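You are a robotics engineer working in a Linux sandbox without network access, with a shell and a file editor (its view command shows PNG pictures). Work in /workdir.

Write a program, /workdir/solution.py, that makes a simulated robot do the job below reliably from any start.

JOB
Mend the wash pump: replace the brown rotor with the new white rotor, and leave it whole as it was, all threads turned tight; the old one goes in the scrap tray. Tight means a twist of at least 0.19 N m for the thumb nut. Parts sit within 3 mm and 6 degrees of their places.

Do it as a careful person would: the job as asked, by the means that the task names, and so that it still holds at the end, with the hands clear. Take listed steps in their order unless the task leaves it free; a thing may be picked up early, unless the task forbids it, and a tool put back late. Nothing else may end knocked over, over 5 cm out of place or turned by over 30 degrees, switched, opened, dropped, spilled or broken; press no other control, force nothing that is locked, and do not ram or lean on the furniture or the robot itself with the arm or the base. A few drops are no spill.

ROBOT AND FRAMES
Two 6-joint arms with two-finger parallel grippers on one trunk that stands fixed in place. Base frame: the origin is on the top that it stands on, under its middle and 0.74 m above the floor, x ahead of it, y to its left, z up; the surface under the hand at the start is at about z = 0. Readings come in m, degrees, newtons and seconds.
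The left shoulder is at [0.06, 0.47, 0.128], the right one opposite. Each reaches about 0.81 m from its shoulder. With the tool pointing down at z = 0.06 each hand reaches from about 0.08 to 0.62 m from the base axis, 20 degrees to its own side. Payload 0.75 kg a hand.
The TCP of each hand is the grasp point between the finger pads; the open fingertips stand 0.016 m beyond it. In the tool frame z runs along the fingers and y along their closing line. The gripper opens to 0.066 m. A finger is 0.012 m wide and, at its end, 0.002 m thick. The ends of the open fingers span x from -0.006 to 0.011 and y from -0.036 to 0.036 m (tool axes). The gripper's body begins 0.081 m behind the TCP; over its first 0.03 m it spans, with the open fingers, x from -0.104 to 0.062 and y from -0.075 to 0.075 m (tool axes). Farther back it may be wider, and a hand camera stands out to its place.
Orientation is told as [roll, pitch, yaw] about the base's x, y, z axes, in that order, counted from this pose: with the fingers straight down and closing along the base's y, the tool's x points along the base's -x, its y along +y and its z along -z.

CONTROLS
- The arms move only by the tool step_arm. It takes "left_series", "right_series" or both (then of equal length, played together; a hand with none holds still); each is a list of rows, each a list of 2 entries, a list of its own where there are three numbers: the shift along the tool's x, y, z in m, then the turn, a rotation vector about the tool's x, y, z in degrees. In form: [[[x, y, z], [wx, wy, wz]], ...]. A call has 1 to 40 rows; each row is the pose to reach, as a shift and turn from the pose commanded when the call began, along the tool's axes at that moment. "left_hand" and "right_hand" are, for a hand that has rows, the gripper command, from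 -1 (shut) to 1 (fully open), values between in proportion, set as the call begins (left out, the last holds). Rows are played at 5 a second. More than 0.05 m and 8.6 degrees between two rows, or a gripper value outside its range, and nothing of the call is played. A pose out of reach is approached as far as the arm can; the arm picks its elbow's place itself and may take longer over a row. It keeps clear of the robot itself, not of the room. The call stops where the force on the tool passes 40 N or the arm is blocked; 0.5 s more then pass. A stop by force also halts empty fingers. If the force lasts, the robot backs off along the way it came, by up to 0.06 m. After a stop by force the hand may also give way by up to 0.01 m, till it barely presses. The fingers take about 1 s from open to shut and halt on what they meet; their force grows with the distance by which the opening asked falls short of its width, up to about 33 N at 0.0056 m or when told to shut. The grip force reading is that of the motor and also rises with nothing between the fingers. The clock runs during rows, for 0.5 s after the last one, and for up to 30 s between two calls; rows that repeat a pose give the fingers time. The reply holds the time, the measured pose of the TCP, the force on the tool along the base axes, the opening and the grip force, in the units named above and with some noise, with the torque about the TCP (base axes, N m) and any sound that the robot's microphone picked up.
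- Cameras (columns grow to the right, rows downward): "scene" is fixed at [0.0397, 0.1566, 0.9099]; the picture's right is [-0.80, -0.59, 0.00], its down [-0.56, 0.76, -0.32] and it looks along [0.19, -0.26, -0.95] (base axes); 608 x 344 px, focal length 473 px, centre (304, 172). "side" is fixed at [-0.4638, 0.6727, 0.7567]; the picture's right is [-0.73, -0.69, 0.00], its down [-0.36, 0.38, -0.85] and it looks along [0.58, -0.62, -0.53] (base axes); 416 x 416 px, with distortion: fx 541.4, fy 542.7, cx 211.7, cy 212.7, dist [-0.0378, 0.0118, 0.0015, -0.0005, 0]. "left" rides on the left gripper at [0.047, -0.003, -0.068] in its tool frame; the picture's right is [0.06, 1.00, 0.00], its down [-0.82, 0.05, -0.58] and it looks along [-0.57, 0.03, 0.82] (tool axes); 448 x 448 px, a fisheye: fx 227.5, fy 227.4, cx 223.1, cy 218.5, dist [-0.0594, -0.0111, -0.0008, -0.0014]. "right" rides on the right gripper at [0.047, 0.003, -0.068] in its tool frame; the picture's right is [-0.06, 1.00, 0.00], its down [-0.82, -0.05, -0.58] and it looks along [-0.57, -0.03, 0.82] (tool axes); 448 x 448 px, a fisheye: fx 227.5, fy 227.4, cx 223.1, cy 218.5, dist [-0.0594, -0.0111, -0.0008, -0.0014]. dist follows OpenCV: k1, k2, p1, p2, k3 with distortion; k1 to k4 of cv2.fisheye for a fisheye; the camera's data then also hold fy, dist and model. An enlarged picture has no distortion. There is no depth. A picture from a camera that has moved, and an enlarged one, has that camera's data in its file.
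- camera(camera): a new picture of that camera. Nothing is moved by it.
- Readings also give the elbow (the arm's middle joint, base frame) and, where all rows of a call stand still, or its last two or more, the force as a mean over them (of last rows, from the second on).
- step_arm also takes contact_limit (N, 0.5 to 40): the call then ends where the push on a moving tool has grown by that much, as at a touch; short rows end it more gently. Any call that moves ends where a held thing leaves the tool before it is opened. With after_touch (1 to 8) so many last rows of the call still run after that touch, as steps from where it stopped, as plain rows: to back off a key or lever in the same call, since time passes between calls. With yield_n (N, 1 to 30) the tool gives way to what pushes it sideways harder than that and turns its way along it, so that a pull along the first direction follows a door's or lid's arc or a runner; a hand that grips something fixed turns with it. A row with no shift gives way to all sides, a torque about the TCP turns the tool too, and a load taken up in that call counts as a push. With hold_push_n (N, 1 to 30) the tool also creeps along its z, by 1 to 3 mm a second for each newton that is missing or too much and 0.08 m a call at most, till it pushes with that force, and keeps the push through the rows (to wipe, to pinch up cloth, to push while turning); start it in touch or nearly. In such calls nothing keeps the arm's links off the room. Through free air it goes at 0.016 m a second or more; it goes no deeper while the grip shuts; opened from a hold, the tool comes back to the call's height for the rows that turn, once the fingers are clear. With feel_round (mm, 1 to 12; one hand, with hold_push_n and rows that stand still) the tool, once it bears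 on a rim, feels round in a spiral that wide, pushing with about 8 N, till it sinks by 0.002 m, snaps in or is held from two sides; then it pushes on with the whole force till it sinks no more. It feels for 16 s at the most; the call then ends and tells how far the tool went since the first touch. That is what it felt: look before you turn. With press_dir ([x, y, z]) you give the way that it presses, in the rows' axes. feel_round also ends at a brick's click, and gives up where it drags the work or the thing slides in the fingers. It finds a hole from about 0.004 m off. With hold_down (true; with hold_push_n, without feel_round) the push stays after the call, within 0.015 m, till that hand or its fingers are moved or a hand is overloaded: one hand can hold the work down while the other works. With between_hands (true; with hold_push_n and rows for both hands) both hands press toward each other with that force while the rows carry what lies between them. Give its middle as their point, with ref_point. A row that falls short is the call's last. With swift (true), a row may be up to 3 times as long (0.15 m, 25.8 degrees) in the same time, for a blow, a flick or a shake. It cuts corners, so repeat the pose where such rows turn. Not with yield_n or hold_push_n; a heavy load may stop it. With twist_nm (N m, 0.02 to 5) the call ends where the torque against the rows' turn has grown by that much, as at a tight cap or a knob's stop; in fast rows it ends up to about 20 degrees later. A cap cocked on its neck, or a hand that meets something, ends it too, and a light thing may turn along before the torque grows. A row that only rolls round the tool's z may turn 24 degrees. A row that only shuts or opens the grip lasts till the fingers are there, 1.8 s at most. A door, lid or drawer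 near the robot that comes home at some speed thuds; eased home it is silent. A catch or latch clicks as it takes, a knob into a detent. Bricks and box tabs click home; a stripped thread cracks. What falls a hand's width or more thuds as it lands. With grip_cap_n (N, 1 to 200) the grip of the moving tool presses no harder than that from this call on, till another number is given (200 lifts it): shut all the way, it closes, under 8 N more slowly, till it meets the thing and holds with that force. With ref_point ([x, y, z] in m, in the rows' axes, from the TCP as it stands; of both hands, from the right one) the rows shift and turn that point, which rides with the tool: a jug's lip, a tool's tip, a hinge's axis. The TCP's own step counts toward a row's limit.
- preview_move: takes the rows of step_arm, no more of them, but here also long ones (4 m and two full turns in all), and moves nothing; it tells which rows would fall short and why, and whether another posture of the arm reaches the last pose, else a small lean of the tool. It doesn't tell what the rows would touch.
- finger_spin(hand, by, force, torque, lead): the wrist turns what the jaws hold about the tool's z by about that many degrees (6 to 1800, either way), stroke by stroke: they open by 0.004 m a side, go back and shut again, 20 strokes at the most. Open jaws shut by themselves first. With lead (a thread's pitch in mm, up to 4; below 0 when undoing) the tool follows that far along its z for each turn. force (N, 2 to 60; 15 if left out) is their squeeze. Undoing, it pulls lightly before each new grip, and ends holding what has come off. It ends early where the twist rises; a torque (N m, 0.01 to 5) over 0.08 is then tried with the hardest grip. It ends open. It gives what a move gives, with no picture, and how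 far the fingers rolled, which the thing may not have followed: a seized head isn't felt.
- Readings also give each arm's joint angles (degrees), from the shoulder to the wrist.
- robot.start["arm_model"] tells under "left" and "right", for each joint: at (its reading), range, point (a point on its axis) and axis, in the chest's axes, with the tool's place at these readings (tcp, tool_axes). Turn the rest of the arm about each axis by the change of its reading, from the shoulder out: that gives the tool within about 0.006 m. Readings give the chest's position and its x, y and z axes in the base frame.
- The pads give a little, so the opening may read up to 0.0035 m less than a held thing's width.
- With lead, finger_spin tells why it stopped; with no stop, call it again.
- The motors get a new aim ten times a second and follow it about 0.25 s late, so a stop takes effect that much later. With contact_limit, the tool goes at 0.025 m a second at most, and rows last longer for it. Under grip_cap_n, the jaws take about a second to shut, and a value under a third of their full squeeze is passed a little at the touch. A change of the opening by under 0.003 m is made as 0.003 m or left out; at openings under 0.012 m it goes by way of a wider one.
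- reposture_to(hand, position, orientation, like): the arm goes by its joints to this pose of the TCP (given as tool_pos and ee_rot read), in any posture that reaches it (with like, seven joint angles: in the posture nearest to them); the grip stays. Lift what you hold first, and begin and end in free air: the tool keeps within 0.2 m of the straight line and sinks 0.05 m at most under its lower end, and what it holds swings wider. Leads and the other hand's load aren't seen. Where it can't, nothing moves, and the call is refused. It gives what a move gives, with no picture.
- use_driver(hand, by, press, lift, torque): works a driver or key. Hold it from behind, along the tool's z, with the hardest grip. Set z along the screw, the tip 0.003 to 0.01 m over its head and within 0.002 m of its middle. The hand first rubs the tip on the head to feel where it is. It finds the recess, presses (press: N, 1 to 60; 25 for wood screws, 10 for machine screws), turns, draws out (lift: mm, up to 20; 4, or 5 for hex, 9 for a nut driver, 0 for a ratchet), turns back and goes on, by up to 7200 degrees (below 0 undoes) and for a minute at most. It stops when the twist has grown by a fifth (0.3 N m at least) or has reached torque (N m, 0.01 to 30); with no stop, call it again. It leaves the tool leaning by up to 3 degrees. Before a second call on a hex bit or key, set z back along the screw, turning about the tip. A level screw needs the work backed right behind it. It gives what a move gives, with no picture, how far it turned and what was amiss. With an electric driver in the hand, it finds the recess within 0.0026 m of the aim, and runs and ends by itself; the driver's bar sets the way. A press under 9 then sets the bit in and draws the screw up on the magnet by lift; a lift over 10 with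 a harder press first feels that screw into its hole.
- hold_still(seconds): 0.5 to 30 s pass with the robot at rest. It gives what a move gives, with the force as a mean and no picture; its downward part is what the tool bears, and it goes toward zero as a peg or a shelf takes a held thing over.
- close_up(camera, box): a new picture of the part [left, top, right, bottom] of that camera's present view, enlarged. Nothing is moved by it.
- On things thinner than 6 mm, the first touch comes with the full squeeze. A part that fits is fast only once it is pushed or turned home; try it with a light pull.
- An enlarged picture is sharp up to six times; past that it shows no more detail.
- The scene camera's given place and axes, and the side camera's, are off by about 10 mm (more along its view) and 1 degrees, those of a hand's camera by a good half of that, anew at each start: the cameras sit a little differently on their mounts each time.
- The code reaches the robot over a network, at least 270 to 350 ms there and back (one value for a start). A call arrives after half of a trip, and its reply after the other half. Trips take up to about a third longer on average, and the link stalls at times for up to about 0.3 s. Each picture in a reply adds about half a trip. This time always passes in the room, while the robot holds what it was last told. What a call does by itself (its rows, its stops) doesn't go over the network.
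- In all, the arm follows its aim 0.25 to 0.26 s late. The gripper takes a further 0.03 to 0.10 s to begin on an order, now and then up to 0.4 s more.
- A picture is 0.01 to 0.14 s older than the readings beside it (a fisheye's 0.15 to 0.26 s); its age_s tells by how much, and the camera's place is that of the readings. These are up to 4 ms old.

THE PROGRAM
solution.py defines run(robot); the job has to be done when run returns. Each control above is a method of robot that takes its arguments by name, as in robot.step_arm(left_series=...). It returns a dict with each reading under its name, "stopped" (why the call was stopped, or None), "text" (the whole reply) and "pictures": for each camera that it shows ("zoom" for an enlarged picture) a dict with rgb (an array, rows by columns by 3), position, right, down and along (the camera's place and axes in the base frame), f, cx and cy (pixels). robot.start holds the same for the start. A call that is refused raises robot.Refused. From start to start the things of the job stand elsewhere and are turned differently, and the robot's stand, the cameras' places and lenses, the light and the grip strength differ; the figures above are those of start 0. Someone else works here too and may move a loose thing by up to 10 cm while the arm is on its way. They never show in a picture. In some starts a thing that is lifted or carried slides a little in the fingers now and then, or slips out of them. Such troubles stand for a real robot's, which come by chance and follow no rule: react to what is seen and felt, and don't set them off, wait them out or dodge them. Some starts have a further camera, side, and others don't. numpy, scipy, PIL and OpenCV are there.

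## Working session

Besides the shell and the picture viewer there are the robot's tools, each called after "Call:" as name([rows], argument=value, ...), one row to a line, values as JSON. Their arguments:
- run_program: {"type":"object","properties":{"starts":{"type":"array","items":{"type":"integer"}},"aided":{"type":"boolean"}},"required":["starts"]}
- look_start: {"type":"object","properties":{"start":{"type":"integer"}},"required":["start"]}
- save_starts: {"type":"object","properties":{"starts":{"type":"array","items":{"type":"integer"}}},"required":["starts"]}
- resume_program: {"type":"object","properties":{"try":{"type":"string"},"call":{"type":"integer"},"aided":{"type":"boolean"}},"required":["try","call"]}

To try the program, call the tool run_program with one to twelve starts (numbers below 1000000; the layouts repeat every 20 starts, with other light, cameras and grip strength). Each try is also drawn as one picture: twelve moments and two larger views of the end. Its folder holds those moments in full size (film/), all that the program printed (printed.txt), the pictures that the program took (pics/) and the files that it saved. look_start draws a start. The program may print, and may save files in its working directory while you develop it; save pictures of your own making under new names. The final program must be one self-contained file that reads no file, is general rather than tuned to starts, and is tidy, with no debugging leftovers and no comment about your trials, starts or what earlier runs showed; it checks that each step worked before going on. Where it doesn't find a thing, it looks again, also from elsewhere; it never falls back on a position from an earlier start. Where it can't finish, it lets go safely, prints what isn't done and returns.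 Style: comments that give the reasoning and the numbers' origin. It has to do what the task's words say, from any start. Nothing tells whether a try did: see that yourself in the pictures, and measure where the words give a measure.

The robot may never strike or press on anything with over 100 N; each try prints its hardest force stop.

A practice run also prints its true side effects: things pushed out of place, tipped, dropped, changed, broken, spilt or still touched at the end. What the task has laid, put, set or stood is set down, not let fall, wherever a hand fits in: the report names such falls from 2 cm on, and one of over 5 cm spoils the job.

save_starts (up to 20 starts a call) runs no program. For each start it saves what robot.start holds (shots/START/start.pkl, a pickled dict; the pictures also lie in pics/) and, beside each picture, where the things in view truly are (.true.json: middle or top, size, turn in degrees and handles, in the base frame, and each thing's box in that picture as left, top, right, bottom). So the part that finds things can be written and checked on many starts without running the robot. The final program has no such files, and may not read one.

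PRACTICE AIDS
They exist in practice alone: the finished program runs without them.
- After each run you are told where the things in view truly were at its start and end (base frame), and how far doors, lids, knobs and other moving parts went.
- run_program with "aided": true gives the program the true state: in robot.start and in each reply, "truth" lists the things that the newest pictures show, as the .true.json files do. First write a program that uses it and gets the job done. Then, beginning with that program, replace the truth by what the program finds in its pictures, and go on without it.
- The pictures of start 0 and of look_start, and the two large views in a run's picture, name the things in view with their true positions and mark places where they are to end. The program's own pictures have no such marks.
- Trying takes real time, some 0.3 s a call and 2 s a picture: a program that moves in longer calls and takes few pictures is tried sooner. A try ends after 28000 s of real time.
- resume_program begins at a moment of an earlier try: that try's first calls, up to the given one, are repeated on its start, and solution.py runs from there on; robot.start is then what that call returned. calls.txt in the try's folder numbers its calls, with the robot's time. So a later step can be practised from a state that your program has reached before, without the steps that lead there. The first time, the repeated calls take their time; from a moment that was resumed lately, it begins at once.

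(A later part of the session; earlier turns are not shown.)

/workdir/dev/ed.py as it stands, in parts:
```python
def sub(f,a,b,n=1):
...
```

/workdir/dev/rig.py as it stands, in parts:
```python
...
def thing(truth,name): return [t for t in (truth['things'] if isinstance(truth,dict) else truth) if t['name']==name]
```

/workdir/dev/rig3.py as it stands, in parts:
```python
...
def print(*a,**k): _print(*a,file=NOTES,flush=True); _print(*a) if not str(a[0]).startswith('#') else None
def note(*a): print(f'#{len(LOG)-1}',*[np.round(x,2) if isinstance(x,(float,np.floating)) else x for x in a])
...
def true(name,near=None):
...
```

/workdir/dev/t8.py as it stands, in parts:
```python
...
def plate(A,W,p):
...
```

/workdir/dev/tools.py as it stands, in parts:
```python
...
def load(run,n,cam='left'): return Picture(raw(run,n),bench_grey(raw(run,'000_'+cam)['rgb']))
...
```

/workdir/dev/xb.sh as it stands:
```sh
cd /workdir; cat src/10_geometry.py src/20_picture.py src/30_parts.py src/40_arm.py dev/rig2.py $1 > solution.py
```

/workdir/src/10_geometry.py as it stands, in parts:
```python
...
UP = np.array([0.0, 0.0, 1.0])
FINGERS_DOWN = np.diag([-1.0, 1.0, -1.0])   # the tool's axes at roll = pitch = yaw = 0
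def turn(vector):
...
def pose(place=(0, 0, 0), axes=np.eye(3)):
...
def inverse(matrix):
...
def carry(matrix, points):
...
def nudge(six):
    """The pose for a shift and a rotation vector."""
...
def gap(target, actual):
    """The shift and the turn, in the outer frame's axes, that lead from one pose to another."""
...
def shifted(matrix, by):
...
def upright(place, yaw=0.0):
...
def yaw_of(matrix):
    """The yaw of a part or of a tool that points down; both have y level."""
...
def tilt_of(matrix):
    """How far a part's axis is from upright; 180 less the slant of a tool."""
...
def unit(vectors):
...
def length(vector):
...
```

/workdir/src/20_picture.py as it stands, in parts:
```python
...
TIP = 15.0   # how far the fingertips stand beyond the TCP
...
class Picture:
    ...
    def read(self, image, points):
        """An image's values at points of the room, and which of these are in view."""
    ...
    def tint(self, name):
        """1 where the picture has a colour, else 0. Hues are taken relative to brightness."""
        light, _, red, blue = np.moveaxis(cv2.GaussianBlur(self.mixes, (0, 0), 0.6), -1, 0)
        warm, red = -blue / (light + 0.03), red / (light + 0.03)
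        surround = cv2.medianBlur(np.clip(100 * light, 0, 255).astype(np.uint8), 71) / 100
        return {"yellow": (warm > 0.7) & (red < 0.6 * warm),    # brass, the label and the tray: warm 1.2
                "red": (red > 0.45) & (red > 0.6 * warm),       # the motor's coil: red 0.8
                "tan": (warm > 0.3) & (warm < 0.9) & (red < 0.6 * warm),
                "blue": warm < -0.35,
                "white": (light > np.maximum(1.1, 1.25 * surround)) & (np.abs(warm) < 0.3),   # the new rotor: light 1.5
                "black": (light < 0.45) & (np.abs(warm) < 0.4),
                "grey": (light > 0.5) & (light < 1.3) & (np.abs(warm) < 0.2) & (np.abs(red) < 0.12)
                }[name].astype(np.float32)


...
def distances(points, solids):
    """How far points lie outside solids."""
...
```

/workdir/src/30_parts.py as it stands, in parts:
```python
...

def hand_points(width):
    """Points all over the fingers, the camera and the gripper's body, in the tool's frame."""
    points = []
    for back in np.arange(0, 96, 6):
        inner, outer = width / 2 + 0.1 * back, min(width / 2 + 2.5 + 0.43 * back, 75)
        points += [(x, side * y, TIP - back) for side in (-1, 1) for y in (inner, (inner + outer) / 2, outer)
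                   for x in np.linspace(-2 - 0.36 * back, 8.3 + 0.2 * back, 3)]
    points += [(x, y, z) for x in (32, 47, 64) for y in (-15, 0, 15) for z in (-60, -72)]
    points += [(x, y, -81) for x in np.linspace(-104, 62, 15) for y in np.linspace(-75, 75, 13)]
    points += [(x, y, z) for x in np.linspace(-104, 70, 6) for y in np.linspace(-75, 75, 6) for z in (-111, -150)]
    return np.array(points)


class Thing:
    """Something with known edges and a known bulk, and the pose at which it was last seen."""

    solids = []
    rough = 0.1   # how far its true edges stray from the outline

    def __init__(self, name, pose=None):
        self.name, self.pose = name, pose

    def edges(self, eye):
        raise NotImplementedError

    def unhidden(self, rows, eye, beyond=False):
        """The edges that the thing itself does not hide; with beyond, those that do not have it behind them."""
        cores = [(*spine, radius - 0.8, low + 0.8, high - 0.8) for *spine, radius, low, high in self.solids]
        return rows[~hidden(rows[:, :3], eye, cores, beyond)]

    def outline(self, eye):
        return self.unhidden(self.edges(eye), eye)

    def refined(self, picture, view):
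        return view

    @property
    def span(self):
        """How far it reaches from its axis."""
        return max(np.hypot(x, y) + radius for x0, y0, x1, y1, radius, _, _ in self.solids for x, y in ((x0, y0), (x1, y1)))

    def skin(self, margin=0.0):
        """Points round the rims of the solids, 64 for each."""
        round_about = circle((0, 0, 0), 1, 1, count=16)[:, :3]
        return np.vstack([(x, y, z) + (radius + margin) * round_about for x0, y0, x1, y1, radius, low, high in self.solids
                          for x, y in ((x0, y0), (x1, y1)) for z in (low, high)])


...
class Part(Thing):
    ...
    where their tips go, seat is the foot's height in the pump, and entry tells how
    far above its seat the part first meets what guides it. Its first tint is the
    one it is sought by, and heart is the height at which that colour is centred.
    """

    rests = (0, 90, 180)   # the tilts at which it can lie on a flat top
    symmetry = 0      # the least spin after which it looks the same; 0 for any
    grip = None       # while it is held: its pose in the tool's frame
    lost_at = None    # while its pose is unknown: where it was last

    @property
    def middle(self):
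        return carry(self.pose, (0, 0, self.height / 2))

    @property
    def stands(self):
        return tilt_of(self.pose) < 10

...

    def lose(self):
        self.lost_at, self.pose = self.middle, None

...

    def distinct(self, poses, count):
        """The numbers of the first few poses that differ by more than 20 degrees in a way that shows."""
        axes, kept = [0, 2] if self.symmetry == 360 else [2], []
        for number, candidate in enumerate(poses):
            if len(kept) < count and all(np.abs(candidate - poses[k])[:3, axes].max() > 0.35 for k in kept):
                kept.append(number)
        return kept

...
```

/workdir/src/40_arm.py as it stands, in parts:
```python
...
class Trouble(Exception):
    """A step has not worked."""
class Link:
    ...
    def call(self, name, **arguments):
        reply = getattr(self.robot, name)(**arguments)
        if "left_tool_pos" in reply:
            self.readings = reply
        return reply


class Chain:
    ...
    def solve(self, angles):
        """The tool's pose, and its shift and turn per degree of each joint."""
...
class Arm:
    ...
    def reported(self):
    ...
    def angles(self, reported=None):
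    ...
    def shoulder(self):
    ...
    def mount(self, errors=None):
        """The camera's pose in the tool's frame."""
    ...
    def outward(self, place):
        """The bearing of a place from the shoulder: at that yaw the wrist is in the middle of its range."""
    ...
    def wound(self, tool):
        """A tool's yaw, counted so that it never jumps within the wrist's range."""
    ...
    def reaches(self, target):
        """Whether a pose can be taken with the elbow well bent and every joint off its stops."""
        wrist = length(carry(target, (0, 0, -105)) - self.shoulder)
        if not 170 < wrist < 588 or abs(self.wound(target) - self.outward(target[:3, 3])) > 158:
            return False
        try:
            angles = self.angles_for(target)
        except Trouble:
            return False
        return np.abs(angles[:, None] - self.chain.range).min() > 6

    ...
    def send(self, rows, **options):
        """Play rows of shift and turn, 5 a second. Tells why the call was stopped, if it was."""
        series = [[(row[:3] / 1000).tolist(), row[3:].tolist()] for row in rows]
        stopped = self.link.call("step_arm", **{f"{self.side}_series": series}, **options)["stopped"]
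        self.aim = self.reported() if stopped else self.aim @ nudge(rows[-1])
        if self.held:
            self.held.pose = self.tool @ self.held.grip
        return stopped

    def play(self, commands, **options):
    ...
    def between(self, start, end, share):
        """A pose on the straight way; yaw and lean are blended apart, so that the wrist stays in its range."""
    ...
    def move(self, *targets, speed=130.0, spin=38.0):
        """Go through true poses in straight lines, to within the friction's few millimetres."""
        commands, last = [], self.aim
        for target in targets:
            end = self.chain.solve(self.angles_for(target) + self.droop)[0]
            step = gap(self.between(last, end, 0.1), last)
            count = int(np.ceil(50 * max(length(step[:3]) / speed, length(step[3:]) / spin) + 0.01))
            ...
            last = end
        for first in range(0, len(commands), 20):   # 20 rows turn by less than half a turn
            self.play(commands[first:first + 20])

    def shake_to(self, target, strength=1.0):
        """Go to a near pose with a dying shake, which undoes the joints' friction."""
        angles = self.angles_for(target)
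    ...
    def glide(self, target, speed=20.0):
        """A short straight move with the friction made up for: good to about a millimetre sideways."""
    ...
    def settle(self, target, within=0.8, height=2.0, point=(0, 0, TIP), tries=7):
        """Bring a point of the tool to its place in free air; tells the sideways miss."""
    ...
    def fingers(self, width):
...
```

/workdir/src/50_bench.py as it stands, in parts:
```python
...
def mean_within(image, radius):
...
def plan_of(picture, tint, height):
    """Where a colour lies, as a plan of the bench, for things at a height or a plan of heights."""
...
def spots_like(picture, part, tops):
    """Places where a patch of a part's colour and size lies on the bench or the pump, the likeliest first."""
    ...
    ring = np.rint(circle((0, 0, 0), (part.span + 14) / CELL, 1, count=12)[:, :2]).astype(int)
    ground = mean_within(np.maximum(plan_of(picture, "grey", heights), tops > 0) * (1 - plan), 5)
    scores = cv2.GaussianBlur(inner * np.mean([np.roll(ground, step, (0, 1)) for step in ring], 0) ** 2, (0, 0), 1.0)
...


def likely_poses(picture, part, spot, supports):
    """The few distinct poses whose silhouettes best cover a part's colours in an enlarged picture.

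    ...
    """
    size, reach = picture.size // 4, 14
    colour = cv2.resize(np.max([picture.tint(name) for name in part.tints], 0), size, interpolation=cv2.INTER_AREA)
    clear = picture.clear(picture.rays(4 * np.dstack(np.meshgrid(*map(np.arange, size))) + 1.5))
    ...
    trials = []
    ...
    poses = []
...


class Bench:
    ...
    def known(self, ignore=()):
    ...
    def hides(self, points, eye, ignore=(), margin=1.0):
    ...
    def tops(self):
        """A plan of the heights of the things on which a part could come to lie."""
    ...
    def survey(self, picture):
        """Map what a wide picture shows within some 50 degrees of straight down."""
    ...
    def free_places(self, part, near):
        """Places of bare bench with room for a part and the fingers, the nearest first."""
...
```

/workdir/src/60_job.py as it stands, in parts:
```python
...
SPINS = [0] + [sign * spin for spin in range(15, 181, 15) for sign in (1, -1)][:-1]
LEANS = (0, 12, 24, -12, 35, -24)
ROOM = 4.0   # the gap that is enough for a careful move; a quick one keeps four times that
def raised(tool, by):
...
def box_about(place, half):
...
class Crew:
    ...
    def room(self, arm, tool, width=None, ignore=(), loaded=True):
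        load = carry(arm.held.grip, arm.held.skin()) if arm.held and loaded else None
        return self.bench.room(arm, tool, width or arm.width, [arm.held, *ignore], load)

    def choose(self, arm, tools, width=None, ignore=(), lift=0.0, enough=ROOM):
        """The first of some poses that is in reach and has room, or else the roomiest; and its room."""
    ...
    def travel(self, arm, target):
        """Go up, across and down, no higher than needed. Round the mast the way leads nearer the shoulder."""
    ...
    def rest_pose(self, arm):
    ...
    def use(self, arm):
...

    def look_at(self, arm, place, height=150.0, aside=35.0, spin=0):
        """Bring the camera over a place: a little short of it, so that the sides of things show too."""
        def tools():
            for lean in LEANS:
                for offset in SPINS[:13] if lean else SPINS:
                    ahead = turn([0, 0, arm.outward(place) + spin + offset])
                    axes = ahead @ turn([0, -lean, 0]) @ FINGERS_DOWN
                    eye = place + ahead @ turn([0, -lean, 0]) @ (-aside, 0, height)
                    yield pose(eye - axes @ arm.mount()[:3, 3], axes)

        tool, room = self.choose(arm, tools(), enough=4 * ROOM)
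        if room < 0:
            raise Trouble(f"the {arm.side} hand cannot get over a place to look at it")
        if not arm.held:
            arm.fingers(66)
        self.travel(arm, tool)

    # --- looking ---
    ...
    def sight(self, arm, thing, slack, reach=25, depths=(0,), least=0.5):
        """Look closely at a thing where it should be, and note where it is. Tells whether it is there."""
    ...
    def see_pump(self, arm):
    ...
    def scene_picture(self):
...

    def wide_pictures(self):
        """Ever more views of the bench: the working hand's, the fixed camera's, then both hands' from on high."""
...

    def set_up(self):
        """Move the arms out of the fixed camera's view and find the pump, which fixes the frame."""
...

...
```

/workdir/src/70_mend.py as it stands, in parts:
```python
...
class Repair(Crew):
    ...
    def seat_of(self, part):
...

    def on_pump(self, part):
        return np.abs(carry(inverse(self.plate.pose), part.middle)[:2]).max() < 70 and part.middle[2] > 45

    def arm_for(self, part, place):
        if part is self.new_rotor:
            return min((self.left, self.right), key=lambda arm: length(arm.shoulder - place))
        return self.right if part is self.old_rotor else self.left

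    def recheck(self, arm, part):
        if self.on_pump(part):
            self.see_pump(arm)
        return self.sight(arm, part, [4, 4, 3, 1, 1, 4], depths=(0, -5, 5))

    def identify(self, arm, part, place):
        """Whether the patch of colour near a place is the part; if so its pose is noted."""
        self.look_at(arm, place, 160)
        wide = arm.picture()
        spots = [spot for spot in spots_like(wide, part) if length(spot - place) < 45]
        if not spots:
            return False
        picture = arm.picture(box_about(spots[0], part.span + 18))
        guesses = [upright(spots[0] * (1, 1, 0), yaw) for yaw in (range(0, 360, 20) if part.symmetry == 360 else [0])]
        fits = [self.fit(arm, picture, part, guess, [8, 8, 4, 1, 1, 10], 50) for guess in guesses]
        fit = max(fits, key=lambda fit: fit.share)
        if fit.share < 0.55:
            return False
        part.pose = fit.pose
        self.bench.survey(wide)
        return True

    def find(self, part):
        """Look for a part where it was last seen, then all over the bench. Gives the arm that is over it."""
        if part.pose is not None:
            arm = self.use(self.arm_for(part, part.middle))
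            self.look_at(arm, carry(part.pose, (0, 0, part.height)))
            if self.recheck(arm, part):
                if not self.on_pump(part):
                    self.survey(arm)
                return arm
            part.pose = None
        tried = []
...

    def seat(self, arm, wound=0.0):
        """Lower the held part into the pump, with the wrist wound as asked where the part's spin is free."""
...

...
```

```bash
cd /workdir && cat > /tmp/a.py <<'E'
exec(open('/workdir/dev/tools.py').read())
for s in range(20):
    T={}
    for f in glob.glob(f'/workdir/shots/{s}/pics/*.true.json'):
        t=json.load(open(f)); T.update({x['name']:x for x in (t['things'] if isinstance(t,dict) else t)})
    c=lambda n:1000*np.array(T[n]['centre'][:2]) if n in T else np.full(2,np.nan)
    L,R=np.array([60,470]),np.array([60,-470]); p=c('diffuser ring') if 'diffuser ring' in T else c('pump motor')+(14,0)
    print(s,'pump',p.round(),T['pump motor']['yaw'],'L',round(length(p-L)),'R',round(length(p-R)),'| white',c('white rotor').round(),np.round(length(c('white rotor')-L)),np.round(length(c('white rotor')-R)),'| tray',c('scrap tray').round(),np.round(length(c('scrap tray')-L)),np.round(length(c('scrap tray')-R)),'| leaflet',c('leaflet').round(), [n for n in T if n not in('pump motor','diffuser ring','white rotor','scrap tray','leaflet','thumb nut','pump housing','brown rotor')])
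E
python /tmp/a.py
```

```text
0 pump [170.  30.] -90.0 L 454 R 512 | white [290. 130.] 410.0 643.0 | tray [ 274. -156.] 662.0 380.0 | leaflet [496.  -4.] ['scrap']
1 pump [220.  30.] -90.0 L 468 R 525 | white [ 155. -100.] 578.0 382.0 | tray [ 335. -171.] 697.0 406.0 | leaflet [594. -86.] ['scrap']
2 pump [170.  80.] -90.0 L 405 R 561 | white [ 76. 204.] 266.0 674.0 | tray [ 230. -181.] 673.0 335.0 | leaflet [456. -13.] ['scrap']
3 pump [220.  80.] -90.0 L 422 R 573 | white [95. 59.] 412.0 530.0 | tray [355. -44.] 593.0 518.0 | leaflet [569. 140.] ['scrap']
4 pump [270.  80.] -90.0 L 443 R 589 | white [381. 216.] 409.0 757.0 | tray [ 314. -162.] 681.0 399.0 | leaflet [596.  31.] ['scrap']
5 pump [270.  80.] -90.0 L 443 R 589 | white [209. -45.] 536.0 450.0 | tray [ 310. -131.] 651.0 421.0 | leaflet [559. -42.] ['scrap']
6 pump [220.  30.] -90.0 L 468 R 525 | white [332. -35.] 574.0 513.0 | tray [ 340. -218.] 743.0 377.0 | leaflet [523. 112.] ['scrap']
7 pump [270.  30.] -90.0 L 488 R 542 | white [  69. -113.] 583.0 357.0 | tray [ 429. -148.] 720.0 490.0 | leaflet [642.  13.] ['scrap']
8 pump [270. 130.] -90.0 L 400 R 636 | white [168.  50.] 434.0 531.0 | tray [ 301. -148.] 663.0 402.0 | leaflet [653. 180.] ['scrap']
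9 pump [170. -20.] -90.0 L 502 R 463 | white [ 274. -123.] 630.0 408.0 | tray [ 235. -247.] 738.0 283.0 | leaflet [457. -60.] ['scrap']
10 pump [270.  30.] -90.0 L 488 R 542 | white [ 69. -68.] 538.0 402.0 | tray [ 358. -138.] 677.0 446.0 | leaflet [588.  79.] ['scrap']
11 pump [270. 130.] -90.0 L 400 R 636 | white [409. 112.] 500.0 679.0 | tray [453. -37.] 641.0 585.0 | leaflet [641.  77.] ['scrap']
12 pump [220.  30.] -90.0 L 468 R 525 | white [305. -65.] 588.0 473.0 | tray [ 270. -210.] 712.0 334.0 | leaflet [477.  14.] ['scrap']
13 pump [270.  80.] -90.0 L 443 R 589 | white [137. 128.] 351.0 603.0 | tray [ 328. -170.] 694.0 402.0 | leaflet [551.  18.] ['scrap']
14 pump [270. 130.] -90.0 L 400 R 636 | white [102. -40.] 512.0 432.0 | tray [ 364. -123.] 666.0 461.0 | leaflet [608.  14.] ['scrap']
15 pump [270.  80.] -90.0 L 443 R 589 | white [124.  66.] 409.0 540.0 | tray [ 348. -119.] 656.0 454.0 | leaflet [584. 179.] ['scrap']
16 pump [170.  30.] -90.0 L 454 R 512 | white [ -73. -117.] 602.0 377.0 | tray [ 262. -177.] 678.0 356.0 | leaflet [520.  47.] ['scrap']
17 pump [270.  80.] -90.0 L 443 R 589 | white [ 177. -130.] 611.0 360.0 | tray [ 338. -138.] 669.0 433.0 | leaflet [561. -15.] ['scrap']
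18 pump [170. 130.] -90.0 L 357 R 610 | white [198.  21.] 470.0 510.0 | tray [ 214. -132.] 621.0 371.0 | leaflet [nan nan] ['scrap']
19 pump [270.  80.] -90.0 L 443 R 589 | white [  99. -131.] 602.0 341.0 | tray [326. -88.] 618.0 465.0 | leaflet [545.  -3.] ['scrap']
```

```bash
cd /workdir && python dev/tt.py /workdir/runs/016_start5 379 392 nut; echo; python dev/tt.py /workdir/runs/016_start12 168 178 nut; echo; grep -n STOP runs/016_start7/notes.txt | head; grep -h "left the tool" runs/01[67]*/notes.txt | grep STOP; tail -5 runs/016_start12/printed.txt; cat runs/016_start7/printed.txt | tail; tail -12 runs/016_start0/notes.txt
```

```text
379 step_ 23 1031 [245.1 249.3  24.9] -30.2 w 35.1 g 0.0 F [-0.8, 0.8, -0.5] Tz 0.06 |  
380 step_ 23 1037 [245.  249.7  23.8] -30.2 w 35.1 g 0.1 F [-0.2, 0.7, -0.4] Tz 0.0 |  
381 step_ 6 1039 [244.9 249.6  24. ] -30.2 w 23.1 g 32.5 F [-1.6, 0.2, -0.6] Tz 0.04 |  
382 step_ 9 1042 [243.8 250.2  48.1] -30.5 w 23.1 g 33.0 F [0.3, -0.5, -1.9] Tz -0.01 | b nut[249 255  31] y-51 t0 
384 step_ 20 1045 [241.  244.8 156.9] -25.0 w 0.0 g 26.0 F [1.3, -2.2, 0.7] Tz -0.05 |  STOP
385 step_ 6 1048 [240.8 244.8 156.8] -25.0 w 35.9 g 0.0 F [1.7, -0.1, 0.6] Tz -0.03 |  
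386 step_ 9 1050 [238.2 246.1 193.9] -25.5 w 35.9 g 0.1 F [-1.9, 1.0, -3.8] Tz 0.04 |  
388 step_ 6 1054 [238.8 246.1 194.6] -25.5 w 66.0 g 0.2 F [-0.2, 1.6, -1.5] Tz -0.05 |  
389 step_ 10 1057 [322.2 287.1  99.7] -31.8 w 66.0 g 0.1 F [2.3, 0.1, 2.7] Tz 0.01 |  

168 step_ 18 490 [219.9 -18.7 114.7] 75.5 w 23.8 g 33.1 F [-0.3, -0.7, 0.6] Tz -0.08 | b nut[219 -22 103] y17 t0 
170 step_ 6 493 [220.  -18.9 114.8] 75.9 w 23.8 g 33.3 F [0.9, -2.2, 0.2] Tz -0.11 | b nut[219 -22 103] y17 t0 
171 step_ 5 495 [220.1 -18.7 122.3] 76.0 w 23.8 g 33.3 F [1.4, -4.4, -1.1] Tz -0.02 | b nut[219 -22 111] y17 t0 
172 step_ 5 497 [219.3 -16.4 140.2] 75.9 w 0.0 g 25.5 F [-1.6, 4.0, -1.6] Tz -0.04 | b nut[219 -22 103] y17 t0 STOP
173 step_ 6 500 [219.6 -17.7 139.9] 75.9 w 36.0 g 0.0 F [1.9, -4.9, 2.2] Tz -0.01 | b nut[219 -22 103] y17 t0 
174 step_ 9 502 [217.5 -16.7 181.1] 75.6 w 36.0 g 0.0 F [-2.5, 6.9, -2.7] Tz 0.03 | b nut[219 -22 103] y17 t0 
176 step_ 6 506 [217.6 -17.2 182.4] 75.6 w 66.0 g 0.0 F [-3.1, 5.9, -2.8] Tz 0.01 | b nut[219 -22 103] y17 t0 
177 step_ 20 511 [156.3 -21.5 179.9] -73.0 w 66.0 g 0.0 F [2.5, -11.2, 2.5] Tz 0.1 | b nut[219 -22 103] y17 t0 

34:#187 STOP step_arm stopped in row 11 (left hand): the held thing left the tool; the commanded pose is now the measured one
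46:#220 STOP step_arm stopped in row 5 (left hand): the force on the tool passed its limit at 52 N (the readings are from after the stop); the commanded pose is now the measured one
58:#251 STOP step_arm stopped in row 5 (left hand): the force on the tool passed its limit at 54 N (the readings are from after the stop); the commanded pose is now the measured one
70:#282 STOP step_arm stopped in row 5 (left hand): the force on the tool passed its limit at 46 N (the readings are from after the stop); the commanded pose is now the measured one
#172 STOP step_arm stopped in row 5 (left hand): the held thing left the tool; the commanded pose is now the measured one
#384 STOP step_arm stopped in row 8 (left hand): the held thing left the tool; the commanded pose is now the measured one
#187 STOP step_arm stopped in row 11 (left hand): the held thing left the tool; the commanded pose is now the measured one
#75 STOP step_arm stopped in row 5 (left hand): the held thing left the tool; the commanded pose is now the measured one
the left arm was stopped: stopped in row 5 (left hand): the held thing left the tool; the commanded pose is now the measured one; trying again
the second thumb nut is nowhere to be seen; trying again
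the second thumb nut is nowhere to be seen; trying again
Stopped, since the second thumb nut is nowhere to be seen. Not done: take off the second thumb nut, take off the housing, take off the diffuser ring, put the brown rotor in the scrap tray, put in the white rotor, put in the diffuser ring, put in the housing, screw on the first thumb nut, screw on the second thumb nut, check that the first thumb nut is tight, take the hands away.
real 1433 cpu 57
the left arm was stopped: stopped in row 11 (left hand): the held thing left the tool; the commanded pose is now the measured one; trying again
the left arm was stopped: stopped in row 5 (left hand): the force on the tool passed its limit at 52 N (the readings are from after the stop); the commanded pose is now the measured one; trying again
the left arm was stopped: stopped in row 5 (left hand): the force on the tool passed its limit at 54 N (the readings are from after the stop); the commanded pose is now the measured one; trying again
the left arm was stopped: stopped in row 5 (left hand): the force on the tool passed its limit at 46 N (the readings are from after the stop); the commanded pose is now the measured one; trying again
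the diffuser ring is nowhere to be seen; trying again
the diffuser ring is nowhere to be seen; trying again
Stopped, since the diffuser ring is nowhere to be seen. Not done: take off the diffuser ring, put the brown rotor in the scrap tray, put in the white rotor, put in the diffuser ring, put in the housing, screw on the first thumb nut, screw on the second thumb nut, check that the first thumb nut is tight, take the hands away.
real 1701 cpu 147
#488 stroke -1 8 False 89.49 [ 0.99 -0.54 12.52] 0.1
#490 STOP step_arm stopped in row 15 (left hand): the torque grew by the amount asked; the commanded pose is now the measured one
#491 stroke -1 8 True 89.69 [ 0.28  0.26 12.63] -0.12
#498 STOP step_arm stopped in row 14 (left hand): the torque grew by the amount asked; the commanded pose is now the measured one
#499 twist 0.28 -41.3 23.2 [ 1.81  0.72 11.1 ]
#500 twist 0.35 -44.3 23.2 [ 1.98  0.76 11.1 ]
#502 t=1497 STEP 13 check that the first thumb nut is tight
#518 STOP step_arm stopped in row 4 (left hand): the torque grew by the amount asked; the commanded pose is now the measured one
#519 twist 0.32 -11.3 23.2 [ 2.57 -0.01 10.71]
#521 t=1541 STEP 14 take the hands away
The pump is mended; twist on the nuts: 0.32 N m and 0.35 N m
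real 2350 cpu 50
```

```bash
cd /workdir && python - <<'E'
exec(open('dev/ed.py').read())
# --- picture: the white tint's surround scales with the picture
between('src/20_picture.py','''        surround = cv2.medianBlur(''','''        return {"yellow"''','''        window = 2 * int(np.clip(55 * self.focal[0] / self.pose[2, 3], 10, 127)) + 1   # some 110 mm of the bench
        surround = cv2.medianBlur(np.clip(100 * light, 0, 255).astype(np.uint8), window) / 100
''')
# --- parts
sub('src/30_parts.py','''    @property
    def stands(self):''','''    @property
    def top(self):
        return np.r_[self.middle[:2], carry(self.pose, self.skin())[:, 2].max()]

    @property
    def stands(self):''')
sub('src/30_parts.py','''    def lose(self):''','''    @property
    def lean(self):
        """While it is held: the angle between its axis and the fingers."""
        return 180 - tilt_of(self.grip)

    def colours(self, picture):
        return np.max([picture.tint(name) for name in self.tints], 0)

    def lose(self):''')
sub('src/30_parts.py','''    def distinct(self''','''    def landing(self, slant):
        """Its pose on the bench, over the origin, as upright as a hand that slants by so much can hold it."""
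        axes = turn(unit(np.cross(UP, self.grip[2, :3])) * max(0.0, self.lean - slant))
        return pose(np.r_[-axes[:2, 2] * self.height / 2, -(self.skin() @ axes[2]).min()], axes)

    def distinct(self''')
sub('src/30_parts.py','''def hand_points(width):''','''def lowest_tip(tool, width):
    return carry(tool, hand_points(width)[:18])[:, 2].min()


def hand_points(width):''')
# --- arm
sub('src/40_arm.py','''        reply = getattr(self.robot, name)(**arguments)
''','''        try:
            reply = getattr(self.robot, name)(**arguments)
        except self.robot.Refused as refusal:
            raise Trouble(f"the robot has refused a call: {refusal}") from None
''')
sub('src/40_arm.py','''        """Whether a pose can be taken with the elbow well bent and every joint off its stops."""''','''        """Whether a pose can be taken with elbow and wrist well bent and every joint off its stops."""''')
sub('src/40_arm.py','''        return np.abs(angles[:, None] - self.chain.range).min() > 6''','''        return angles[4] > 15 and np.abs(angles[:, None] - self.chain.range).min() > 6''')
sub('src/40_arm.py','''        stopped = self.link.call("step_arm", **{f"{self.side}_series": series}, **options)["stopped"]
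        self.aim = self.reported() if stopped else self.aim @ nudge(rows[-1])
        if self.held:
            self.held.pose = self.tool @ self.held.grip
        return stopped
''','''        reply = self.link.call("step_arm", **{f"{self.side}_series": series}, **options)
        self.aim = self.aim @ nudge(rows[-1])
        if reply["stopped"]:
            self.aim = self.reported()
        elif "out of reach" in reply["text"]:   # then the robot's command has stayed behind as well
            self.aim = self.chain.solve(self.angles() + self.droop)[0]
        if self.held:
            self.held.pose = self.tool @ self.held.grip
        return reply["stopped"]
''')
sub('src/40_arm.py','''            self.play(commands[first:first + 20])
''','''            self.play(commands[first:first + 20])
        if length(gap(last, self.reported())[:3]) > 40:
            raise Trouble(f"the {self.side} arm has not got where it was sent")
''')
# --- bench
sub('src/50_bench.py','''    ground = mean_within(np.maximum(plan_of(picture, "grey", heights), tops > 0) * (1 - plan), 5)''',
'''    ground = np.max([plan_of(picture, "grey", heights), plan_of(picture, "yellow", heights), tops > 0], 0)
    ground = mean_within(ground * (1 - plan), 5)''')
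sub('src/50_bench.py','''cv2.resize(np.max([picture.tint(name) for name in part.tints], 0), size,''','''cv2.resize(part.colours(picture), size,''')
# --- crew
sub('src/60_job.py','''        load = carry(arm.held.grip, arm.held.skin()) if arm.held and loaded else None
        return''','''        if any(thing.pose is None and thing.lost_at is not None for thing in self.bench.things):
            tool = raised(tool, -60)   # a lost part may stand on top of anything
        load = carry(arm.held.grip, arm.held.skin()) if arm.held and loaded else None
        return''')
sub('src/30_parts.py','''    lost_at = None    # while its pose is unknown: where it was last
''','')
sub('src/30_parts.py','''    rough = 0.1   # how far its true edges stray from the outline
''','''    rough = 0.1      # how far its true edges stray from the outline
    lost_at = None   # while its pose is unknown: where it was last
''')
between('src/60_job.py','''    def look_at(self''','''        if not arm.held:
            arm.fingers(66)''','''    def look_at(self, arm, place, height=150.0, aside=35.0, spin=0):
        """Bring the camera over a place: a little short of it, so that the sides of things show too."""
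        def tools(distance):
            for lean in LEANS:
                for offset in SPINS[:13] if lean else SPINS:
                    ahead = turn([0, 0, arm.outward(place) + spin + offset])
                    axes = ahead @ turn([0, -lean, 0]) @ FINGERS_DOWN
                    eye = place + ahead @ turn([0, -lean, 0]) @ (-aside, 0, distance)
                    yield pose(eye - axes @ arm.mount()[:3, 3], axes)

        for extra in (0, 35, 70, 110):
            tool, room = self.choose(arm, tools(height + extra), enough=4 * ROOM)
            if room >= 0:
                break
        else:
            raise Trouble(f"the {arm.side} hand cannot get over a place to look at it")
''')
between('src/60_job.py','''    def wide_pictures(self''','''    def set_up(self)''','''    def nearer_arm(self, place):
        return min((self.left, self.right), key=lambda arm: length(arm.shoulder - place))

    def overlook(self, arm, place):
        """A wide picture from on high, taken as near a place as the arm gets with ease."""
        away = (place - arm.shoulder) * (1, 1, 0)
        self.look_at(arm, arm.shoulder * (1, 1, 0) + unit(away) * np.clip(length(away), 220, 510), 330, 0)
        return self.survey(arm)

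    def wide_pictures(self):
        """Ever more views of the bench: the working hand's, the fixed camera's, then both hands' from on high."""
        if self.working:
            yield self.survey(self.working)
            self.travel(self.working, self.rest_pose(self.working))
        yield self.scene_picture()
        for place in np.array([(250, 200, 0), (250, -200, 0), (280, 20, 0), (80, 230, 0), (80, -230, 0), (350, 400, 0)]):
            arm = self.nearer_arm(place)
            if self.plate.pose is not None:
                self.use(arm)
            elif self.working:
                self.travel(self.working, self.rest_pose(self.working))
            self.working = arm
            yield self.overlook(arm, place)

''')
# --- repair
between('src/70_mend.py','''    def on_pump(self, part):''','''    def seat(self, arm''','''    def on_pump(self, part):
        return np.abs(carry(inverse(self.plate.pose), part.middle)[:2]).max() < 70 and part.middle[2] > 45

    def on_stud(self, part):
        return isinstance(part, Nut) and part.stands and length((part.middle - self.seat_of(part)[:3, 3])[:2]) < 3

    def owner(self, part, place):
        """The right arm alone reaches the tray. The left is nearer the pump and has the bare side of the bench."""
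        return self.right if part is self.old_rotor else self.nearer_arm(place) if part is self.new_rotor else self.left

    def arm_for(self, part, place):
        """The part's owner, unless it has to stretch or to reach past the mast."""
        arm = self.owner(part, place)
        past_mast = distances(self.mast.pose[None, :3, 3], [(*arm.shoulder[:2], *place[:2], 80, -99, 99)])[0] < 0
        at_pump = length((place - self.plate.pose[:3, 3])[:2]) < 60
        return arm if at_pump or not (past_mast or length((place - arm.shoulder)[:2]) > 560) else self.nearer_arm(place)

    def recheck(self, arm, part):
        if self.on_pump(part):
            self.see_pump(arm)
        tilt = 1 if part.stands else 4
        return self.sight(arm, part, [4, 4, 3, tilt, tilt, 4], depths=(0, -5, 5))

    def spots(self, picture, part):
        """Where a part's colour shows, except on its twin, the mast and the leaflet."""
        spots = spots_like(picture, part, self.bench.tops())
        for twin in self.bench.known([part]):
            if type(twin) is type(part):
                spots = spots[np.linalg.norm((spots - twin.middle)[:, :2], axis=1) > 1.3 * part.radius]
        others = [thing for thing in self.bench.things if thing not in (self.mast, self.leaflet)]
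        return spots[~self.bench.hides(spots, picture.pose[:3, 3], others, 3)]

    def judge(self, arm, picture, part, guesses):
        """Fit guesses and give each a worth: edges that match, less those that do not, weighed by the colour inside."""
        colours, fits = part.colours(picture), []
        for guess in guesses:
            on_end = abs(guess[2, 2]) > 0.999
            fit = self.fit(arm, picture, part, guess, [6, 6, 4] + ([1, 1, 10] if on_end else [8, 8, 8]), 30)
            inside, seen = picture.read(colours, carry(fit.pose, part.skin(-3)))
            fit.colour = (inside * seen).sum() / max(1, seen.sum())
            fit.worth = fit.count * (2 - 1 / max(fit.share * fit.colour ** 0.5, 0.01)) * (1.15 if on_end else 1)
            fits.append(fit)
        return fits

    def identify(self, arm, part, place, guesses=None):
        """Whether the part lies near a place, as seen from two sides; if so its pose is noted."""
        self.look_at(arm, place, 160)
        if guesses:
            self.see_pump(arm)
        else:
            spots = [spot for spot in self.spots(arm.picture(), part) if length((spot - place)[:2]) < 45]
            if not spots:
                return False
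            place = spots[0]
        picture = arm.picture(box_about(place, part.span + 22))
        guesses = guesses or likely_poses(picture, part, place, np.unique([0, place[2] - part.heart]))
        firsts = sorted([fit for fit in self.judge(arm, picture, part, guesses) if fit.share > 0.4 and fit.colour > 0.4],
                        key=lambda fit: -fit.worth)
        firsts = [firsts[k] for k in part.distinct([fit.pose for fit in firsts], 4)]
        if not firsts:
            return False
        place = carry(firsts[0].pose, part.heart * UP)
        self.look_at(arm, place, 160, 75, 80)
        seconds = self.judge(arm, arm.picture(box_about(place, part.span + 22)), part, [fit.pose for fit in firsts])
        note("identify", part.name, place, *[f"| t{tilt_of(a.pose):.0f} y{yaw_of(a.pose):.0f} z{a.pose[2, 3]:.0f} {a.share:.2f}/{b.share:.2f} c{a.colour:.2f}/{b.colour:.2f} {a.worth + b.worth:.0f}" for a, b in zip(firsts, seconds)])
        first, second = max(zip(firsts, seconds), key=lambda pair: pair[0].worth + pair[1].worth)
        if first.share + second.share < 1.1:
            return False
        part.pose = second.pose
        return True

    def search(self, part):
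        """Look for a part: back in its seat, round where it was lost, then all over the bench."""
        pictures, tried = self.wide_pictures(), []
        if part.lost_at is not None:
            arm, seat = self.use(self.arm_for(part, part.lost_at)), self.seat_of(part)
            if length((part.lost_at - seat[:3, 3])[:2]) < 40 and self.identify(
                    arm, part, carry(seat, part.heart * UP), [raised(seat, up) for up in np.arange(0, part.entry + 5, 8)]):
                return
            self.overlook(arm, part.lost_at)
        for picture in pictures:
            spots = [spot for spot in self.spots(picture, part) if all(length((spot - old)[:2]) > 20 for old in tried)]
            for spot in [spot for spot in spots if 170 < length(self.arm_for(part, spot).shoulder - spot) < 680][:3]:
                tried.append(spot)
                if self.identify(self.use(self.arm_for(part, spot)), part, spot):
                    return
        raise Trouble(f"the {part.name} is nowhere to be seen")

    def find(self, part):
        """Bring an arm over a part and measure where it is now. Gives that arm."""
        for _ in range(3):
            if part.pose is None:
                self.search(part)
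            arm = self.use(self.arm_for(part, part.middle))
            self.look_at(arm, part.top)
            if self.recheck(arm, part):
                if not self.on_pump(part):
                    self.survey(arm)
                return arm
            part.lose()
        raise Trouble(f"the {part.name} cannot be made out")

    # --- picking up and setting down ---

    def opening(self, part):
        return min(66.0, 2 * part.radius + 11)

    def clearance(self, tool, part):
        """How far a hand has to rise for its fingertips to be well over a part."""
        return part.top[2] - carry(tool, (0, 0, TIP))[2] + 16

    def poses_for(self, arm, goal, hold, exact=False, wound=0.0):
        """The tool's poses that bring a part to a goal; unless exact, at any spin of the part."""
        if exact:
            return [goal @ hold]
        natural = arm.outward(goal[:3, 3]) + wound - arm.wound(goal @ hold)
        return [goal @ upright((0, 0, 0), natural + spin) @ hold for spin in SPINS]

    def plan_hold(self, arm, part, goal):
        """How to take a part that stands, so that the hand has room both where it is and where it has to go."""
        best, most = None, -ROOM
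        width, lift = self.opening(part), part.entry + 35
        natural = arm.outward(part.middle) - yaw_of(part.pose)
        spins = [0, 180, 30, -30, 150, -150, 90, -90] if part is self.housing else [natural + spin for spin in SPINS]
        for lean in LEANS:
            for spin in spins:
                hold = part.hold(lean, spin)
                room = self.choose(arm, [part.level @ hold], width, [part], lift)[1]
                if goal is not None and room > most:
                    room = min(room, self.choose(arm, self.poses_for(arm, goal, hold, part.symmetry), width, [part], lift)[1])
                if room > most + 0.5:
                    best, most = part.level @ hold, room
                if most >= ROOM:
                    return best
        if best is None and goal is None:
            raise Trouble(f"there is no room to take the {part.name}")
        return self.plan_hold(arm, part, None) if best is None else best

    def plan_righting(self, arm, part):
        """How to take a fallen part: slanting toward its top, so that slanting the other way stands it up.

        That turns it by a right angle at most, so a part on its head is first laid on its side.
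        """
        def tools():
            for lean in sorted(range(-180, 181, 4), key=lambda lean: (max(abs(lean), 36), abs(abs(lean) - tilt_of(part.pose) / 2))):
                for spin in SPINS:
                    tool = part.pose @ part.hold(lean, level + spin + 180 * (lean > 0))
                    short = max(0.0, 2.5 - lowest_tip(tool, width))
                    if tilt_of(tool) > 180 - SLANT and short < 6:
                        yield raised(tool, short)

        level = np.degrees(np.arctan2(part.pose[2, 1], part.pose[2, 0]))   # at this spin the fingers close along a level line
        width = self.opening(part)
        tool, room = self.choose(arm, tools(), width, lift=60, enough=2)
        if room < -ROOM:
            raise Trouble(f"there is no room to take the fallen {part.name}")
        return tool

    def straddle(self, arm, part, tool):
        """Bring the open fingers round a part, with a last look on the way in case it has been moved."""
        over = raised(tool, self.clearance(tool, part))
        arm.fingers(self.opening(part))
        self.travel(arm, over)
        arm.settle(over, 2.5, 4)
        before = part.middle
        if not self.recheck(arm, part):
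            raise Trouble(f"the {part.name} is no longer where it was")
        tool = shifted(tool, part.middle - before)
        arm.glide(tool)
        arm.settle(tool)

    def grasp(self, arm, part):
        arm.fingers(0)
        if abs(arm.width - 2 * part.radius + 0.8) > 2.5:
            raise Trouble(f"the fingers have not closed on the {part.name}")
        arm.held, part.grip = part, inverse(arm.tool) @ part.pose

    def lift(self, arm, part):
        """Draw a part straight up till it is free of its guides, and see how it sits in the fingers."""
        start = arm.tool
        for height in (12, part.entry + 22) if self.on_pump(part) else (25,):
            arm.glide(raised(start, height))
            if arm.tool[2, 3] < start[2, 3] + height - 9:
                arm.glide(start)
                self.release(arm, part)
                raise Trouble(f"the {part.name} does not come free")
        self.feel(arm)

    def feel(self, arm):
        """Measure how the held part sits in the fingers, where it may have slid or swung."""
        part = arm.held
        if not (self.sight(arm, part, [2, 2, 4, 3, 3, 2], 40, (0, 6, 12)) or self.sight(arm, part, [4, 4, 6, 12, 12, 6], 70, (0, 8, 16))):
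            return False
        part.grip = inverse(arm.tool) @ part.pose
        return True

    def release(self, arm, part):
        arm.held = None
        arm.fingers(self.opening(part))
        arm.glide(raised(arm.tool, self.clearance(arm.tool, part) + 2), 30)

    def set_down(self, arm, tool):
        """Lower the held part to where the tool's pose puts it on a flat top, and let go."""
        def bottom(tool):
            return carry(tool @ part.grip, part.skin())[:, 2].min()

        part = arm.held
        goal, floor = tool @ part.grip, bottom(tool)
        self.travel(arm, raised(tool, 35))
        self.feel(arm)
        if tilt_of(tool @ part.grip) > tilt_of(goal) + 8:
            raise Trouble(f"the {part.name} has swung in the fingers")
        tool = raised(tool, floor - bottom(tool))
        arm.move(raised(tool, 14), speed=60)
        arm.settle(raised(tool, 10), 3, 2.5)
        arm.glide(raised(tool, -4), 12)
        if bottom(arm.tool) > floor + 7:
            raise Trouble(f"something is in the way under the {part.name}")
        self.release(arm, part)
        if tilt_of(goal) > 5:   # it has toppled one way or the other
            part.lose()

    def parking(self):
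        """The middle of where parts are put down: between the pump and the left shoulder."""
        pump = self.plate.pose[:3, 3]
        return pump + 170 * unit((self.left.shoulder + (150, 0, 0) - pump) * (1, 1, 0))

    def park(self, arm):
        """Put the held part on bare bench where its owner can take it, upright if the grip allows."""
        part, width = arm.held, self.opening(arm.held)
        places = self.bench.free_places(part, self.parking() if arm is self.left is self.owner(part, part.middle) else part.middle)
        places = [place for place in places if 200 < length(place - arm.shoulder) < 640
                  and self.arm_for(part, place) is self.owner(part, place)]
        for slant in (SLANT - 2, SLANT - 8, 25, 10):
            hold = part.landing(slant) @ inverse(part.grip)
            for place in places[:120:1 if part.lean < 10 else 3]:
                tools = self.poses_for(arm, upright(place), hold)
                if part.stands:   # unturned, it can be put back just as it was taken
                    tools = [upright(place, yaw_of(part.pose)) @ hold] + ([] if part.symmetry and slant > 30 else tools)
                enough = np.clip(lowest_tip(tools[0], width) - 0.5, 0, ROOM)
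                tool, room = self.choose(arm, tools, width, lift=60, enough=enough)
                if room >= enough:
                    return self.set_down(arm, tool)
        raise Trouble(f"there is no free place for the {part.name}")

''')
E
grep -n "def seat" -A45 src/70_mend.py | head -60
```

```text
29:    def seat_of(self, part):
30-        return self.motor.pose @ pose((0, getattr(part, "stud", 0), part.seat))
31-
32-    def on_pump(self, part):
33-        return np.abs(carry(inverse(self.plate.pose), part.middle)[:2]).max() < 70 and part.middle[2] > 45
34-
35-    def on_stud(self, part):
36-        return isinstance(part, Nut) and part.stands and length((part.middle - self.seat_of(part)[:3, 3])[:2]) < 3
37-
38-    def owner(self, part, place):
39-        """The right arm alone reaches the tray. The left is nearer the pump and has the bare side of the bench."""
40-        return self.right if part is self.old_rotor else self.nearer_arm(place) if part is self.new_rotor else self.left
41-
42-    def arm_for(self, part, place):
43-        """The part's owner, unless it has to stretch or to reach past the mast."""
44-        arm = self.owner(part, place)
45-        past_mast = distances(self.mast.pose[None, :3, 3], [(*arm.shoulder[:2], *place[:2], 80, -99, 99)])[0] < 0
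46-        at_pump = length((place - self.plate.pose[:3, 3])[:2]) < 60
47-        return arm if at_pump or not (past_mast or length((place - arm.shoulder)[:2]) > 560) else self.nearer_arm(place)
48-
49-    def recheck(self, arm, part):
50-        if self.on_pump(part):
51-            self.see_pump(arm)
52-        tilt = 1 if part.stands else 4
53-        return self.sight(arm, part, [4, 4, 3, tilt, tilt, 4], depths=(0, -5, 5))
54-
55-    def spots(self, picture, part):
56-        """Where a part's colour shows, except on its twin, the mast and the leaflet."""
57-        spots = spots_like(picture, part, self.bench.tops())
58-        for twin in self.bench.known([part]):
59-            if type(twin) is type(part):
60-                spots = spots[np.linalg.norm((spots - twin.middle)[:, :2], axis=1) > 1.3 * part.radius]
61-        others = [thing for thing in self.bench.things if thing not in (self.mast, self.leaflet)]
62-        return spots[~self.bench.hides(spots, picture.pose[:3, 3], others, 3)]
63-
64-    def judge(self, arm, picture, part, guesses):
65-        """Fit guesses and give each a worth: edges that match, less those that do not, weighed by the colour inside."""
66-        colours, fits = part.colours(picture), []
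67-        for guess in guesses:
68-            on_end = abs(guess[2, 2]) > 0.999
69-            fit = self.fit(arm, picture, part, guess, [6, 6, 4] + ([1, 1, 10] if on_end else [8, 8, 8]), 30)
70-            inside, seen = picture.read(colours, carry(fit.pose, part.skin(-3)))
71-            fit.colour = (inside * seen).sum() / max(1, seen.sum())
72-            fit.worth = fit.count * (2 - 1 / max(fit.share * fit.colour ** 0.5, 0.01)) * (1.15 if on_end else 1)
73-            fits.append(fit)
74-        return fits
--
277:    def seat(self, arm, wound=0.0):
278-        """Lower the held part into the pump, with the wrist wound as asked where the part's spin is free."""
279-        part = arm.held
280-        options = self.poses_for(arm, part, self.seat_of(part), inverse(part.grip), part.symmetry, wound)
281-        tool, room = self.choose(arm, options, self.opening(part), lift=part.entry + 35)
282-        if room < -ROOM:
283-            raise Trouble(f"the {part.name} cannot be put in as it is held")
284-        spin = yaw_of(inverse(self.seat_of(part)) @ tool @ part.grip)
285-        self.travel(arm, raised(tool, part.entry + 32))
286-        for attempt in range(6):
287-            arm.settle(raised(tool, part.entry + 32), 3, 4)
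288-            if not self.feel(arm):
289-                raise Trouble(f"the {part.name} sits badly in the fingers")
```

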